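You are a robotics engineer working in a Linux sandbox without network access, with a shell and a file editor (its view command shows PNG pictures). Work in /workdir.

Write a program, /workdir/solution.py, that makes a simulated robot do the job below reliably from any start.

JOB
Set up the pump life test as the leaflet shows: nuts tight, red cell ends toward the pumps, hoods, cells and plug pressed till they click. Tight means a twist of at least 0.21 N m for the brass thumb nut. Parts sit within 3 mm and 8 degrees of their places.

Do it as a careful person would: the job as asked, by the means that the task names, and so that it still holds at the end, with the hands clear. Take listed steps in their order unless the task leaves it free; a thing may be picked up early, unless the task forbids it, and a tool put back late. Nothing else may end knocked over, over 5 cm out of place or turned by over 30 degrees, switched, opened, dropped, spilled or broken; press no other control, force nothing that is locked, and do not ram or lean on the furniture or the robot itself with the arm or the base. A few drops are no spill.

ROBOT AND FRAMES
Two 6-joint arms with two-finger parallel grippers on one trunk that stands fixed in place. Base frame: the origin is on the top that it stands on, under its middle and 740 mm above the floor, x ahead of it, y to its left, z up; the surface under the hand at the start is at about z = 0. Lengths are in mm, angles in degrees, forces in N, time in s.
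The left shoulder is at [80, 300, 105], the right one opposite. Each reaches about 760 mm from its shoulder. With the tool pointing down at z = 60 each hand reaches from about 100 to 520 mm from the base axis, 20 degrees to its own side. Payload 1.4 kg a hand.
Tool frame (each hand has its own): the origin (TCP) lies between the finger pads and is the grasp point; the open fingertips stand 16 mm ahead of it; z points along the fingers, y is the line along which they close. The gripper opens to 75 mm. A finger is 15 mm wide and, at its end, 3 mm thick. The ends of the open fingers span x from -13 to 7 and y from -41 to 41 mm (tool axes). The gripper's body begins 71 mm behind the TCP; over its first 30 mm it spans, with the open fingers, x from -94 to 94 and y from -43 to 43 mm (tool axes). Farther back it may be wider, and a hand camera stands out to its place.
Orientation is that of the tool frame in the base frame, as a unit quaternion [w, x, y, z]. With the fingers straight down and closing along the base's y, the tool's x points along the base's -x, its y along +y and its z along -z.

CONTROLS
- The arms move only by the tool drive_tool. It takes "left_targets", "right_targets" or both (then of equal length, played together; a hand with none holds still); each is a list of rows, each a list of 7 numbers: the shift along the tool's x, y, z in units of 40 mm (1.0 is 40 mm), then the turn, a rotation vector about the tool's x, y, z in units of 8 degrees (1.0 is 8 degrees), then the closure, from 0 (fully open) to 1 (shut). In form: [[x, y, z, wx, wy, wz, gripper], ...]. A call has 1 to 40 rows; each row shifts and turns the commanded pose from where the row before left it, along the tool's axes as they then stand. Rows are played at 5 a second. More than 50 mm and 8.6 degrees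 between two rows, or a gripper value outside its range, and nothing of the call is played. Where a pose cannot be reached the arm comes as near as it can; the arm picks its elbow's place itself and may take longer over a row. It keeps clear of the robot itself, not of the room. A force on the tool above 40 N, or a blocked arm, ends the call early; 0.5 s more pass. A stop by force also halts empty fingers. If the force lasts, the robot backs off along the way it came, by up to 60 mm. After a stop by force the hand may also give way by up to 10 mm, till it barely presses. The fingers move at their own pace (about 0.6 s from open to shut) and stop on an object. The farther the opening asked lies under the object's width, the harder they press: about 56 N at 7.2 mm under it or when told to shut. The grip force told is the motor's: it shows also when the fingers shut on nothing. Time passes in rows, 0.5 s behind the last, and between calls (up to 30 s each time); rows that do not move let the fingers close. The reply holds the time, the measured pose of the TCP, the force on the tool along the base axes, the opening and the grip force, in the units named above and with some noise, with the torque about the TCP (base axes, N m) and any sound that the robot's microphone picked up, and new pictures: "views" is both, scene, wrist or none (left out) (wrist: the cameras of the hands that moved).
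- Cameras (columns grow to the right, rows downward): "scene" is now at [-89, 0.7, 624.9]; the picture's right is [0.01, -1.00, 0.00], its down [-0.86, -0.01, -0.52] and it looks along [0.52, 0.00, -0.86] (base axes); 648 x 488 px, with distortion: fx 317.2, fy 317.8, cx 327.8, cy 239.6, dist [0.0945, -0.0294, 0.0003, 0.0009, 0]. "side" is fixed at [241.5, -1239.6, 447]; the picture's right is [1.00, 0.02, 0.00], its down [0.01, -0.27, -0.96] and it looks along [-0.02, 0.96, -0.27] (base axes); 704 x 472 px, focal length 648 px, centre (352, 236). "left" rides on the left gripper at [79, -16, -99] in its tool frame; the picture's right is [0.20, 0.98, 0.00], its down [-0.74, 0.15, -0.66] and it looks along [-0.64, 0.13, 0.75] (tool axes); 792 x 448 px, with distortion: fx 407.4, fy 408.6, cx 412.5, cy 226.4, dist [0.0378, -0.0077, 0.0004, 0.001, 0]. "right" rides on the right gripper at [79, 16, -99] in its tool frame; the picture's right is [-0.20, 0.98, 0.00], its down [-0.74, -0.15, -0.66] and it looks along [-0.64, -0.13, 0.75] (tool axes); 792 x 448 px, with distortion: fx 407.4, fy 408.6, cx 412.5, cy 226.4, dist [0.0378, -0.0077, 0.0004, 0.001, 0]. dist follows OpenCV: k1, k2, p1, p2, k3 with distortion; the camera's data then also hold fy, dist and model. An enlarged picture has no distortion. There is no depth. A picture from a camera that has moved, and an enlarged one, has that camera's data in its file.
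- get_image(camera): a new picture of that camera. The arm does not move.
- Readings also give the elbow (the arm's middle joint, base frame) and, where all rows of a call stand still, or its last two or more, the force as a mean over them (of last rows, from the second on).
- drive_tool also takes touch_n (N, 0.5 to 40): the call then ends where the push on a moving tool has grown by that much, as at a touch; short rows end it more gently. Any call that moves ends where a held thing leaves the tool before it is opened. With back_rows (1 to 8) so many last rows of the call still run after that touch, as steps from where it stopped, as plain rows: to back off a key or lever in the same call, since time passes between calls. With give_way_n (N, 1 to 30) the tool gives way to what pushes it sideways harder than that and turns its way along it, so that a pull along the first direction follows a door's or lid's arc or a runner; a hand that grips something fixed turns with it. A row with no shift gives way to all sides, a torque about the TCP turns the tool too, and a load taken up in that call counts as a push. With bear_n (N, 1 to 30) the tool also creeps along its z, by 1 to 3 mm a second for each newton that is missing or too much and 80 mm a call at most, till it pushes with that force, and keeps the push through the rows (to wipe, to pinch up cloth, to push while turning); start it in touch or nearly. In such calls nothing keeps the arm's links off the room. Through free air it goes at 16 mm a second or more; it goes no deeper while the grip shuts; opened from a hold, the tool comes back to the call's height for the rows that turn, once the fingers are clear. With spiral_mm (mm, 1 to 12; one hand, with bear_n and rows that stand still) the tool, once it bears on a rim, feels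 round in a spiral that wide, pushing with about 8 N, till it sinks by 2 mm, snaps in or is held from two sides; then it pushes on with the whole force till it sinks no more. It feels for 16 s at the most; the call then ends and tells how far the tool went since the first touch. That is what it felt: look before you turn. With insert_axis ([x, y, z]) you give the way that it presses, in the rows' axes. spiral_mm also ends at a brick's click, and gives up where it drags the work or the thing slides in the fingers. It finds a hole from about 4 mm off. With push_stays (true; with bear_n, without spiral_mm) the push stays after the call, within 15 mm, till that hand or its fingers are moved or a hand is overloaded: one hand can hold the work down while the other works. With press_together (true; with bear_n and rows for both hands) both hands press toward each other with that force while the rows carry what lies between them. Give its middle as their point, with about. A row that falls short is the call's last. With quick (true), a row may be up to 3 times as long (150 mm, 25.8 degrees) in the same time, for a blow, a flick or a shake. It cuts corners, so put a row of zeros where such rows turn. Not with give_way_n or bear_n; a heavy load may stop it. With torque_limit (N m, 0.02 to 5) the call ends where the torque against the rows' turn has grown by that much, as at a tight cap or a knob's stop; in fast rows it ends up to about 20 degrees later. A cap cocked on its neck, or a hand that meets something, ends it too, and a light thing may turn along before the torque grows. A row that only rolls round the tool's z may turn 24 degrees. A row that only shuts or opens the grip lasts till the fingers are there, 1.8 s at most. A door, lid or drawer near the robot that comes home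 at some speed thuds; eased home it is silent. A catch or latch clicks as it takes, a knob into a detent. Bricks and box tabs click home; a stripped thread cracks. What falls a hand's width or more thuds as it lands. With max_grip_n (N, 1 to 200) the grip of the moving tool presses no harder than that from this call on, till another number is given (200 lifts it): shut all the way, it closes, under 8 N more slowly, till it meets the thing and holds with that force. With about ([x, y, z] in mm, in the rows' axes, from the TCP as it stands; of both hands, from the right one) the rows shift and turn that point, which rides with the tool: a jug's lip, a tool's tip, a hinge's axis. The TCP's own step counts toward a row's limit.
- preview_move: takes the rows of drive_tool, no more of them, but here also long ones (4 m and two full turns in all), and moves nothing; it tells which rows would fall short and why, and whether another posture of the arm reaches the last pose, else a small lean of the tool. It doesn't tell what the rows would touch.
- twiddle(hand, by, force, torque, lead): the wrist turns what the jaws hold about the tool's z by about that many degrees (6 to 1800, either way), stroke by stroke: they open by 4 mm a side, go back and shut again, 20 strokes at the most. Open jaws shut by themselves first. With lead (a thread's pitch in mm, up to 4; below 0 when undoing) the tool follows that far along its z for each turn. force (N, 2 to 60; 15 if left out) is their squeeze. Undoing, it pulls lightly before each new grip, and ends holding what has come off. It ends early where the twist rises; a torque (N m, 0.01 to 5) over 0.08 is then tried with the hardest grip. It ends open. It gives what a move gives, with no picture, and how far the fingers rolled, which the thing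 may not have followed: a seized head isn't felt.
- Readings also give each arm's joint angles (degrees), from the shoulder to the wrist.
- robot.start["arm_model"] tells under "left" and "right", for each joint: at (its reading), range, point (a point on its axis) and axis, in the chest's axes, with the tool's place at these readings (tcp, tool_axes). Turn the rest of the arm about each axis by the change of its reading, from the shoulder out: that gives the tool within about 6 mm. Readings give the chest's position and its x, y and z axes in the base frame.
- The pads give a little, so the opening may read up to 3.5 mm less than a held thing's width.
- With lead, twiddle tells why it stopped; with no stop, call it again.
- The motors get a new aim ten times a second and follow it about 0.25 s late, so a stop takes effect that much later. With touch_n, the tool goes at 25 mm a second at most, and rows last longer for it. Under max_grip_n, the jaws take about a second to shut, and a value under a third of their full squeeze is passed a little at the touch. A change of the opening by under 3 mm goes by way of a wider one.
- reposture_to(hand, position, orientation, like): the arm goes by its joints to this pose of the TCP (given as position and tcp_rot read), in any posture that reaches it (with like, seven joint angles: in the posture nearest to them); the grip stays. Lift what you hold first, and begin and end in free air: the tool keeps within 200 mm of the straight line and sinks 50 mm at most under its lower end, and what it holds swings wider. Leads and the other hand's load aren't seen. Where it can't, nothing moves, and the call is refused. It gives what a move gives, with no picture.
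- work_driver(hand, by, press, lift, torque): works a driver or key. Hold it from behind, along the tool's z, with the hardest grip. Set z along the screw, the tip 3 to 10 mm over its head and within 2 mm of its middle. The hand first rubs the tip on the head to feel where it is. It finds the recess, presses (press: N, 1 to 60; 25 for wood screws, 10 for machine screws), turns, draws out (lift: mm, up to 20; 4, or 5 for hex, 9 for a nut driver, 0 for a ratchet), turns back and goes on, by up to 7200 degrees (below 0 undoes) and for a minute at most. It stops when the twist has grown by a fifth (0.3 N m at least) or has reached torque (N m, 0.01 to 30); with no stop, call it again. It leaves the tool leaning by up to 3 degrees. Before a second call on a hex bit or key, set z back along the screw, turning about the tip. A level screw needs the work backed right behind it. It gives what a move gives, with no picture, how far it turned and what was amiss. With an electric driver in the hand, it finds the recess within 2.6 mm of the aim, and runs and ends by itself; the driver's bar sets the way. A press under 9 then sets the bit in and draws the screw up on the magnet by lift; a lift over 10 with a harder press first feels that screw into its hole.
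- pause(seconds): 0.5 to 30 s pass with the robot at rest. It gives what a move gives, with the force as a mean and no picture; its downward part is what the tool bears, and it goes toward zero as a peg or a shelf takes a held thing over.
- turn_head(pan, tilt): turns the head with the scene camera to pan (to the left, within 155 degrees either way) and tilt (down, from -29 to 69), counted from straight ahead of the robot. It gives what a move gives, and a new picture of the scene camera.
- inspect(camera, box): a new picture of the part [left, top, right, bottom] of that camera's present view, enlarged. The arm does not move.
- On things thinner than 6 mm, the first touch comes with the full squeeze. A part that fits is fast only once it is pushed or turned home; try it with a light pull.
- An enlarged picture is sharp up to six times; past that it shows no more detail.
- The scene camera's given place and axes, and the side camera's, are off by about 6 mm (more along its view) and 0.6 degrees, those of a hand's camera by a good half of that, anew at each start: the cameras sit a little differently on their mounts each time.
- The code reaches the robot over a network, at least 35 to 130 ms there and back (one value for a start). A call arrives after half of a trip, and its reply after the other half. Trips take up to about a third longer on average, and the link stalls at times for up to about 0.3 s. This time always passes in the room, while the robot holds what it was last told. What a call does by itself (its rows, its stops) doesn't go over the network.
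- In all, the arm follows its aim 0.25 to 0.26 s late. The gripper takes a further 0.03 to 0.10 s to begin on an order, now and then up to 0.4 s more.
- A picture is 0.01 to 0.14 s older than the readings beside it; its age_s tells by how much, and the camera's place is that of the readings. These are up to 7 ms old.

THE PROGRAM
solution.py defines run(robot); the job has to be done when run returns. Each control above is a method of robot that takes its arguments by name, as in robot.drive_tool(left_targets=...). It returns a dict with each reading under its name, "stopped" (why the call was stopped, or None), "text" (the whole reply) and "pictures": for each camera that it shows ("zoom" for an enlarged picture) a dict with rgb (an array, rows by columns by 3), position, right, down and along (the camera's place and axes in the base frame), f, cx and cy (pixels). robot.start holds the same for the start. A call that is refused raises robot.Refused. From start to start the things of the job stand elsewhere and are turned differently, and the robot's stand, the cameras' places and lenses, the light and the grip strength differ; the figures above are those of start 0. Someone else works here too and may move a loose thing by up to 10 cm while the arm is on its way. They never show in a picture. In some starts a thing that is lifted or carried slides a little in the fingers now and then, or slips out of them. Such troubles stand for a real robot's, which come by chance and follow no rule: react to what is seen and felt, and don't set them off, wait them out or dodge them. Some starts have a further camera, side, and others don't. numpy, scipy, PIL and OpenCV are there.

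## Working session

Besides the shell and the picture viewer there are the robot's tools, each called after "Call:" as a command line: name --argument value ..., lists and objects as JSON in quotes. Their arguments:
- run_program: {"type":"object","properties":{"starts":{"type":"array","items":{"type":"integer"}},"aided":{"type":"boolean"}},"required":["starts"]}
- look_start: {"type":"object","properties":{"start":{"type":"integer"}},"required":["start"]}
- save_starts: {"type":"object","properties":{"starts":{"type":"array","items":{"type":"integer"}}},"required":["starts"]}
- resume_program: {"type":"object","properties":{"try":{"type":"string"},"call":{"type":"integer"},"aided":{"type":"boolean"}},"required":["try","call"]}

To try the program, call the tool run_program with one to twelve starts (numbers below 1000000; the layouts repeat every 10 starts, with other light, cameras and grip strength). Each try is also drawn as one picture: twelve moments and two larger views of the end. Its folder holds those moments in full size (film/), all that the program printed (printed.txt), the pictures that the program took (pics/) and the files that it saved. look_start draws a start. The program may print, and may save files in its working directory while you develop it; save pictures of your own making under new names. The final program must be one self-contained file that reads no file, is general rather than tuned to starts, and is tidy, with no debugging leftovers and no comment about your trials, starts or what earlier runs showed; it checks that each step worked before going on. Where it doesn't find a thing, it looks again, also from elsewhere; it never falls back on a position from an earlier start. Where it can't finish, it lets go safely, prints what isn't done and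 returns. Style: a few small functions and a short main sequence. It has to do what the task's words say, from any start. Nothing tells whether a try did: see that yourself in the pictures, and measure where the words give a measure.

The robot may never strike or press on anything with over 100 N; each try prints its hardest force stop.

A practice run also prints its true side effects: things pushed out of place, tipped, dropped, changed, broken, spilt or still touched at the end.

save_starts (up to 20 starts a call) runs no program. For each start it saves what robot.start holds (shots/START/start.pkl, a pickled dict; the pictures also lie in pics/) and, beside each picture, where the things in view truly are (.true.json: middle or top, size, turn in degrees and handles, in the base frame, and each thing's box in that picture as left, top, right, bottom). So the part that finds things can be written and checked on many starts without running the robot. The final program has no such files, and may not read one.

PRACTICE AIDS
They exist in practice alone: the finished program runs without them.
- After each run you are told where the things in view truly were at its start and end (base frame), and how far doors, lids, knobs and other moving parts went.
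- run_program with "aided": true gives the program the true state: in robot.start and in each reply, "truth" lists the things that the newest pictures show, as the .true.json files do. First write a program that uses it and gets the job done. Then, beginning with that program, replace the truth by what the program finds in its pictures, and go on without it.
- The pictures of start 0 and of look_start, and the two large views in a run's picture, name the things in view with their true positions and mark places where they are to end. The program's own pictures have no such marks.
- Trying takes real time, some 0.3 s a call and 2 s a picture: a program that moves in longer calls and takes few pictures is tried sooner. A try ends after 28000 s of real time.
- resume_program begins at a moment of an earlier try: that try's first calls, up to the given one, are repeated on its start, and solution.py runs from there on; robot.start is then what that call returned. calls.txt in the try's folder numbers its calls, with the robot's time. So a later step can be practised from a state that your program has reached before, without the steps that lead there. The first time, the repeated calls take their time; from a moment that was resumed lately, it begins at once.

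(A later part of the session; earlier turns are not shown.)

Call:
save_starts --starts '[1020,1021,1022,1023,1024,1025,1026,1027,1028,1029,1030,1031,1032,1033,1034,1035,1036,1037,1038,1039]'

```text
shots/1020: start.pkl, pics/000_scene.true.json, pics/000_right.true.json, pics/000_left.true.json, pics/000_side.true.json
shots/1021: start.pkl, pics/000_scene.true.json, pics/000_right.true.json, pics/000_left.true.json, pics/000_side.true.json
shots/1022: start.pkl, pics/000_scene.true.json, pics/000_right.true.json, pics/000_left.true.json, pics/000_side.true.json
shots/1023: start.pkl, pics/000_scene.true.json, pics/000_right.true.json, pics/000_left.true.json, pics/000_side.true.json
shots/1024: start.pkl, pics/000_scene.true.json, pics/000_right.true.json, pics/000_left.true.json, pics/000_side.true.json
shots/1025: start.pkl, pics/000_scene.true.json, pics/000_right.true.json, pics/000_left.true.json, pics/000_side.true.json
shots/1026: start.pkl, pics/000_scene.true.json, pics/000_right.true.json, pics/000_left.true.json, pics/000_side.true.json
shots/1027: start.pkl, pics/000_scene.true.json, pics/000_right.true.json, pics/000_left.true.json, pics/000_side.true.json
shots/1028: start.pkl, pics/000_scene.true.json, pics/000_right.true.json, pics/000_left.true.json, pics/000_side.true.json
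shots/1029: start.pkl, pics/000_scene.true.json, pics/000_right.true.json, pics/000_left.true.json, pics/000_side.true.json
shots/1030: start.pkl, pics/000_scene.true.json, pics/000_right.true.json, pics/000_left.true.json, pics/000_side.true.json
shots/1031: start.pkl, pics/000_scene.true.json, pics/000_right.true.json, pics/000_left.true.json, pics/000_side.true.json
shots/1032: start.pkl, pics/000_scene.true.json, pics/000_right.true.json, pics/000_left.true.json, pics/000_side.true.json
shots/1033: start.pkl, pics/000_scene.true.json, pics/000_right.true.json, pics/000_left.true.json, pics/000_side.true.json
shots/1034: start.pkl, pics/000_scene.true.json, pics/000_right.true.json, pics/000_left.true.json, pics/000_side.true.json
shots/1035: start.pkl, pics/000_scene.true.json, pics/000_right.true.json, pics/000_left.true.json, pics/000_side.true.json
shots/1036: start.pkl, pics/000_scene.true.json, pics/000_right.true.json, pics/000_left.true.json, pics/000_side.true.json
shots/1037: start.pkl, pics/000_scene.true.json, pics/000_right.true.json, pics/000_left.true.json, pics/000_side.true.json
shots/1038: start.pkl, pics/000_scene.true.json, pics/000_right.true.json, pics/000_left.true.json, pics/000_side.true.json
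shots/1039: start.pkl, pics/000_scene.true.json, pics/000_right.true.json, pics/000_left.true.json, pics/000_side.true.json
```

Call:
save_starts --starts '[1040,1041,1042,1043,1044,1045,1046,1047,1048,1049,1050,1051,1052,1053,1054,1055,1056,1057,1058,1059]'

```text
shots/1040: start.pkl, pics/000_scene.true.json, pics/000_right.true.json, pics/000_left.true.json, pics/000_side.true.json
shots/1041: start.pkl, pics/000_scene.true.json, pics/000_right.true.json, pics/000_left.true.json, pics/000_side.true.json
shots/1042: start.pkl, pics/000_scene.true.json, pics/000_right.true.json, pics/000_left.true.json, pics/000_side.true.json
shots/1043: start.pkl, pics/000_scene.true.json, pics/000_right.true.json, pics/000_left.true.json, pics/000_side.true.json
shots/1044: start.pkl, pics/000_scene.true.json, pics/000_right.true.json, pics/000_left.true.json, pics/000_side.true.json
shots/1045: start.pkl, pics/000_scene.true.json, pics/000_right.true.json, pics/000_left.true.json, pics/000_side.true.json
shots/1046: start.pkl, pics/000_scene.true.json, pics/000_right.true.json, pics/000_left.true.json, pics/000_side.true.json
shots/1047: start.pkl, pics/000_scene.true.json, pics/000_right.true.json, pics/000_left.true.json, pics/000_side.true.json
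shots/1048: start.pkl, pics/000_scene.true.json, pics/000_right.true.json, pics/000_left.true.json, pics/000_side.true.json
shots/1049: start.pkl, pics/000_scene.true.json, pics/000_right.true.json, pics/000_left.true.json, pics/000_side.true.json
shots/1050: start.pkl, pics/000_scene.true.json, pics/000_right.true.json, pics/000_left.true.json, pics/000_side.true.json
shots/1051: start.pkl, pics/000_scene.true.json, pics/000_right.true.json, pics/000_left.true.json, pics/000_side.true.json
shots/1052: start.pkl, pics/000_scene.true.json, pics/000_right.true.json, pics/000_left.true.json, pics/000_side.true.json
shots/1053: start.pkl, pics/000_scene.true.json, pics/000_right.true.json, pics/000_left.true.json, pics/000_side.true.json
shots/1054: start.pkl, pics/000_scene.true.json, pics/000_right.true.json, pics/000_left.true.json, pics/000_side.true.json
shots/1055: start.pkl, pics/000_scene.true.json, pics/000_right.true.json, pics/000_left.true.json, pics/000_side.true.json
shots/1056: start.pkl, pics/000_scene.true.json, pics/000_right.true.json, pics/000_left.true.json, pics/000_side.true.json
shots/1057: start.pkl, pics/000_scene.true.json, pics/000_right.true.json, pics/000_left.true.json, pics/000_side.true.json
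shots/1058: start.pkl, pics/000_scene.true.json, pics/000_right.true.json, pics/000_left.true.json, pics/000_side.true.json
shots/1059: start.pkl, pics/000_scene.true.json, pics/000_right.true.json, pics/000_left.true.json, pics/000_side.true.json
```

Call:
save_starts --starts '[1060,1061,1062,1063,1064,1065,1066,1067,1068,1069,1070,1071,1072,1073,1074,1075,1076,1077,1078,1079]'

```text
shots/1060: start.pkl, pics/000_scene.true.json, pics/000_right.true.json, pics/000_left.true.json, pics/000_side.true.json
shots/1061: start.pkl, pics/000_scene.true.json, pics/000_right.true.json, pics/000_left.true.json, pics/000_side.true.json
shots/1062: start.pkl, pics/000_scene.true.json, pics/000_right.true.json, pics/000_left.true.json, pics/000_side.true.json
shots/1063: start.pkl, pics/000_scene.true.json, pics/000_right.true.json, pics/000_left.true.json, pics/000_side.true.json
shots/1064: start.pkl, pics/000_scene.true.json, pics/000_right.true.json, pics/000_left.true.json, pics/000_side.true.json
shots/1065: start.pkl, pics/000_scene.true.json, pics/000_right.true.json, pics/000_left.true.json, pics/000_side.true.json
shots/1066: start.pkl, pics/000_scene.true.json, pics/000_right.true.json, pics/000_left.true.json, pics/000_side.true.json
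shots/1067: start.pkl, pics/000_scene.true.json, pics/000_right.true.json, pics/000_left.true.json, pics/000_side.true.json
shots/1068: start.pkl, pics/000_scene.true.json, pics/000_right.true.json, pics/000_left.true.json, pics/000_side.true.json
shots/1069: start.pkl, pics/000_scene.true.json, pics/000_right.true.json, pics/000_left.true.json, pics/000_side.true.json
shots/1070: start.pkl, pics/000_scene.true.json, pics/000_right.true.json, pics/000_left.true.json, pics/000_side.true.json
shots/1071: start.pkl, pics/000_scene.true.json, pics/000_right.true.json, pics/000_left.true.json, pics/000_side.true.json
shots/1072: start.pkl, pics/000_scene.true.json, pics/000_right.true.json, pics/000_left.true.json, pics/000_side.true.json
shots/1073: start.pkl, pics/000_scene.true.json, pics/000_right.true.json, pics/000_left.true.json, pics/000_side.true.json
shots/1074: start.pkl, pics/000_scene.true.json, pics/000_right.true.json, pics/000_left.true.json, pics/000_side.true.json
shots/1075: start.pkl, pics/000_scene.true.json, pics/000_right.true.json, pics/000_left.true.json, pics/000_side.true.json
shots/1076: start.pkl, pics/000_scene.true.json, pics/000_right.true.json, pics/000_left.true.json, pics/000_side.true.json
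shots/1077: start.pkl, pics/000_scene.true.json, pics/000_right.true.json, pics/000_left.true.json, pics/000_side.true.json
shots/1078: start.pkl, pics/000_scene.true.json, pics/000_right.true.json, pics/000_left.true.json, pics/000_side.true.json
shots/1079: start.pkl, pics/000_scene.true.json, pics/000_right.true.json, pics/000_left.true.json, pics/000_side.true.json
```

Call:
save_starts --starts '[1080,1081,1082,1083,1084,1085,1086,1087,1088,1089,1090,1091,1092,1093,1094,1095,1096,1097,1098,1099]'

```text
shots/1080: start.pkl, pics/000_scene.true.json, pics/000_right.true.json, pics/000_left.true.json, pics/000_side.true.json
shots/1081: start.pkl, pics/000_scene.true.json, pics/000_right.true.json, pics/000_left.true.json, pics/000_side.true.json
shots/1082: start.pkl, pics/000_scene.true.json, pics/000_right.true.json, pics/000_left.true.json, pics/000_side.true.json
shots/1083: start.pkl, pics/000_scene.true.json, pics/000_right.true.json, pics/000_left.true.json, pics/000_side.true.json
shots/1084: start.pkl, pics/000_scene.true.json, pics/000_right.true.json, pics/000_left.true.json, pics/000_side.true.json
shots/1085: start.pkl, pics/000_scene.true.json, pics/000_right.true.json, pics/000_left.true.json, pics/000_side.true.json
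shots/1086: start.pkl, pics/000_scene.true.json, pics/000_right.true.json, pics/000_left.true.json, pics/000_side.true.json
shots/1087: start.pkl, pics/000_scene.true.json, pics/000_right.true.json, pics/000_left.true.json, pics/000_side.true.json
shots/1088: start.pkl, pics/000_scene.true.json, pics/000_right.true.json, pics/000_left.true.json, pics/000_side.true.json
shots/1089: start.pkl, pics/000_scene.true.json, pics/000_right.true.json, pics/000_left.true.json, pics/000_side.true.json
shots/1090: start.pkl, pics/000_scene.true.json, pics/000_right.true.json, pics/000_left.true.json, pics/000_side.true.json
shots/1091: start.pkl, pics/000_scene.true.json, pics/000_right.true.json, pics/000_left.true.json, pics/000_side.true.json
shots/1092: start.pkl, pics/000_scene.true.json, pics/000_right.true.json, pics/000_left.true.json, pics/000_side.true.json
shots/1093: start.pkl, pics/000_scene.true.json, pics/000_right.true.json, pics/000_left.true.json, pics/000_side.true.json
shots/1094: start.pkl, pics/000_scene.true.json, pics/000_right.true.json, pics/000_left.true.json, pics/000_side.true.json
shots/1095: start.pkl, pics/000_scene.true.json, pics/000_right.true.json, pics/000_left.true.json, pics/000_side.true.json
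shots/1096: start.pkl, pics/000_scene.true.json, pics/000_right.true.json, pics/000_left.true.json, pics/000_side.true.json
shots/1097: start.pkl, pics/000_scene.true.json, pics/000_right.true.json, pics/000_left.true.json, pics/000_side.true.json
shots/1098: start.pkl, pics/000_scene.true.json, pics/000_right.true.json, pics/000_left.true.json, pics/000_side.true.json
shots/1099: start.pkl, pics/000_scene.true.json, pics/000_right.true.json, pics/000_left.true.json, pics/000_side.true.json
```

Call:
save_starts --starts '[1100,1101,1102,1103,1104,1105,1106,1107,1108,1109,1110,1111,1112,1113,1114,1115,1116,1117,1118,1119]'

```text
shots/1100: start.pkl, pics/000_scene.true.json, pics/000_right.true.json, pics/000_left.true.json, pics/000_side.true.json
shots/1101: start.pkl, pics/000_scene.true.json, pics/000_right.true.json, pics/000_left.true.json, pics/000_side.true.json
shots/1102: start.pkl, pics/000_scene.true.json, pics/000_right.true.json, pics/000_left.true.json, pics/000_side.true.json
shots/1103: start.pkl, pics/000_scene.true.json, pics/000_right.true.json, pics/000_left.true.json, pics/000_side.true.json
shots/1104: start.pkl, pics/000_scene.true.json, pics/000_right.true.json, pics/000_left.true.json, pics/000_side.true.json
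shots/1105: start.pkl, pics/000_scene.true.json, pics/000_right.true.json, pics/000_left.true.json, pics/000_side.true.json
shots/1106: start.pkl, pics/000_scene.true.json, pics/000_right.true.json, pics/000_left.true.json, pics/000_side.true.json
shots/1107: start.pkl, pics/000_scene.true.json, pics/000_right.true.json, pics/000_left.true.json, pics/000_side.true.json
shots/1108: start.pkl, pics/000_scene.true.json, pics/000_right.true.json, pics/000_left.true.json, pics/000_side.true.json
shots/1109: start.pkl, pics/000_scene.true.json, pics/000_right.true.json, pics/000_left.true.json, pics/000_side.true.json
shots/1110: start.pkl, pics/000_scene.true.json, pics/000_right.true.json, pics/000_left.true.json, pics/000_side.true.json
shots/1111: start.pkl, pics/000_scene.true.json, pics/000_right.true.json, pics/000_left.true.json, pics/000_side.true.json
shots/1112: start.pkl, pics/000_scene.true.json, pics/000_right.true.json, pics/000_left.true.json, pics/000_side.true.json
shots/1113: start.pkl, pics/000_scene.true.json, pics/000_right.true.json, pics/000_left.true.json, pics/000_side.true.json
shots/1114: start.pkl, pics/000_scene.true.json, pics/000_right.true.json, pics/000_left.true.json, pics/000_side.true.json
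shots/1115: start.pkl, pics/000_scene.true.json, pics/000_right.true.json, pics/000_left.true.json, pics/000_side.true.json
shots/1116: start.pkl, pics/000_scene.true.json, pics/000_right.true.json, pics/000_left.true.json, pics/000_side.true.json
shots/1117: start.pkl, pics/000_scene.true.json, pics/000_right.true.json, pics/000_left.true.json, pics/000_side.true.json
shots/1118: start.pkl, pics/000_scene.true.json, pics/000_right.true.json, pics/000_left.true.json, pics/000_side.true.json
shots/1119: start.pkl, pics/000_scene.true.json, pics/000_right.true.json, pics/000_left.true.json, pics/000_side.true.json
```

```bash
cd /workdir; cat exp/det.py; ls runs | wc -l; ls runs/028_start260/pics | head -20
```

```text
exec(open('/workdir/exp/off.py').read())
import time
res={}
for run in sorted(glob.glob('runs/00[78]_*')):
    s=int(run.split('start')[1]); rs=[r for r in records(run) if r['name']=='zoom'][2:5]; vs=[view_of(r) for r in rs]; F=rs[0]['fixture']; t=time.time(); line=''
    for k in KINDS:
        got=[]
        for f in sorted([f for v in vs for f in sightings(v,k)],key=lambda f:-f.support):
            p=apply(inv(F),f.pose[:3,3])
            if p[0]>205 or abs(f.pose[1,3])>400 or f.pose[0,3]<50 or (abs(p[0])<85 and abs(p[1])<155): continue
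            if all(norm(f.pose[:2,3]-g.pose[:2,3])>k.width*.9 for g in got): got.append(f)
        n=len(k.seats); res[s,k.name]=[f.pose for f in got[:n]]
        line+=' %s %s|%s'%(k.name,'%.2f'%got[n-1].support if len(got)>=n else 'MISS','%.2f'%got[n].support if len(got)>n else '  - ')
    print('%3d'%s,line,'%.1fs'%(time.time()-t))
pickle.dump(res,open('tmp/det.pkl','wb'))
116
000_left.json
000_left.png
000_right.json
000_right.png
000_scene.json
000_scene.png
000_side.json
000_side.png
004_zoom.json
004_zoom.png
005_zoom.json
005_zoom.png
006_zoom.json
006_zoom.png
007_zoom.json
007_zoom.png
008_zoom.json
008_zoom.png
013_left.json
013_left.png
```

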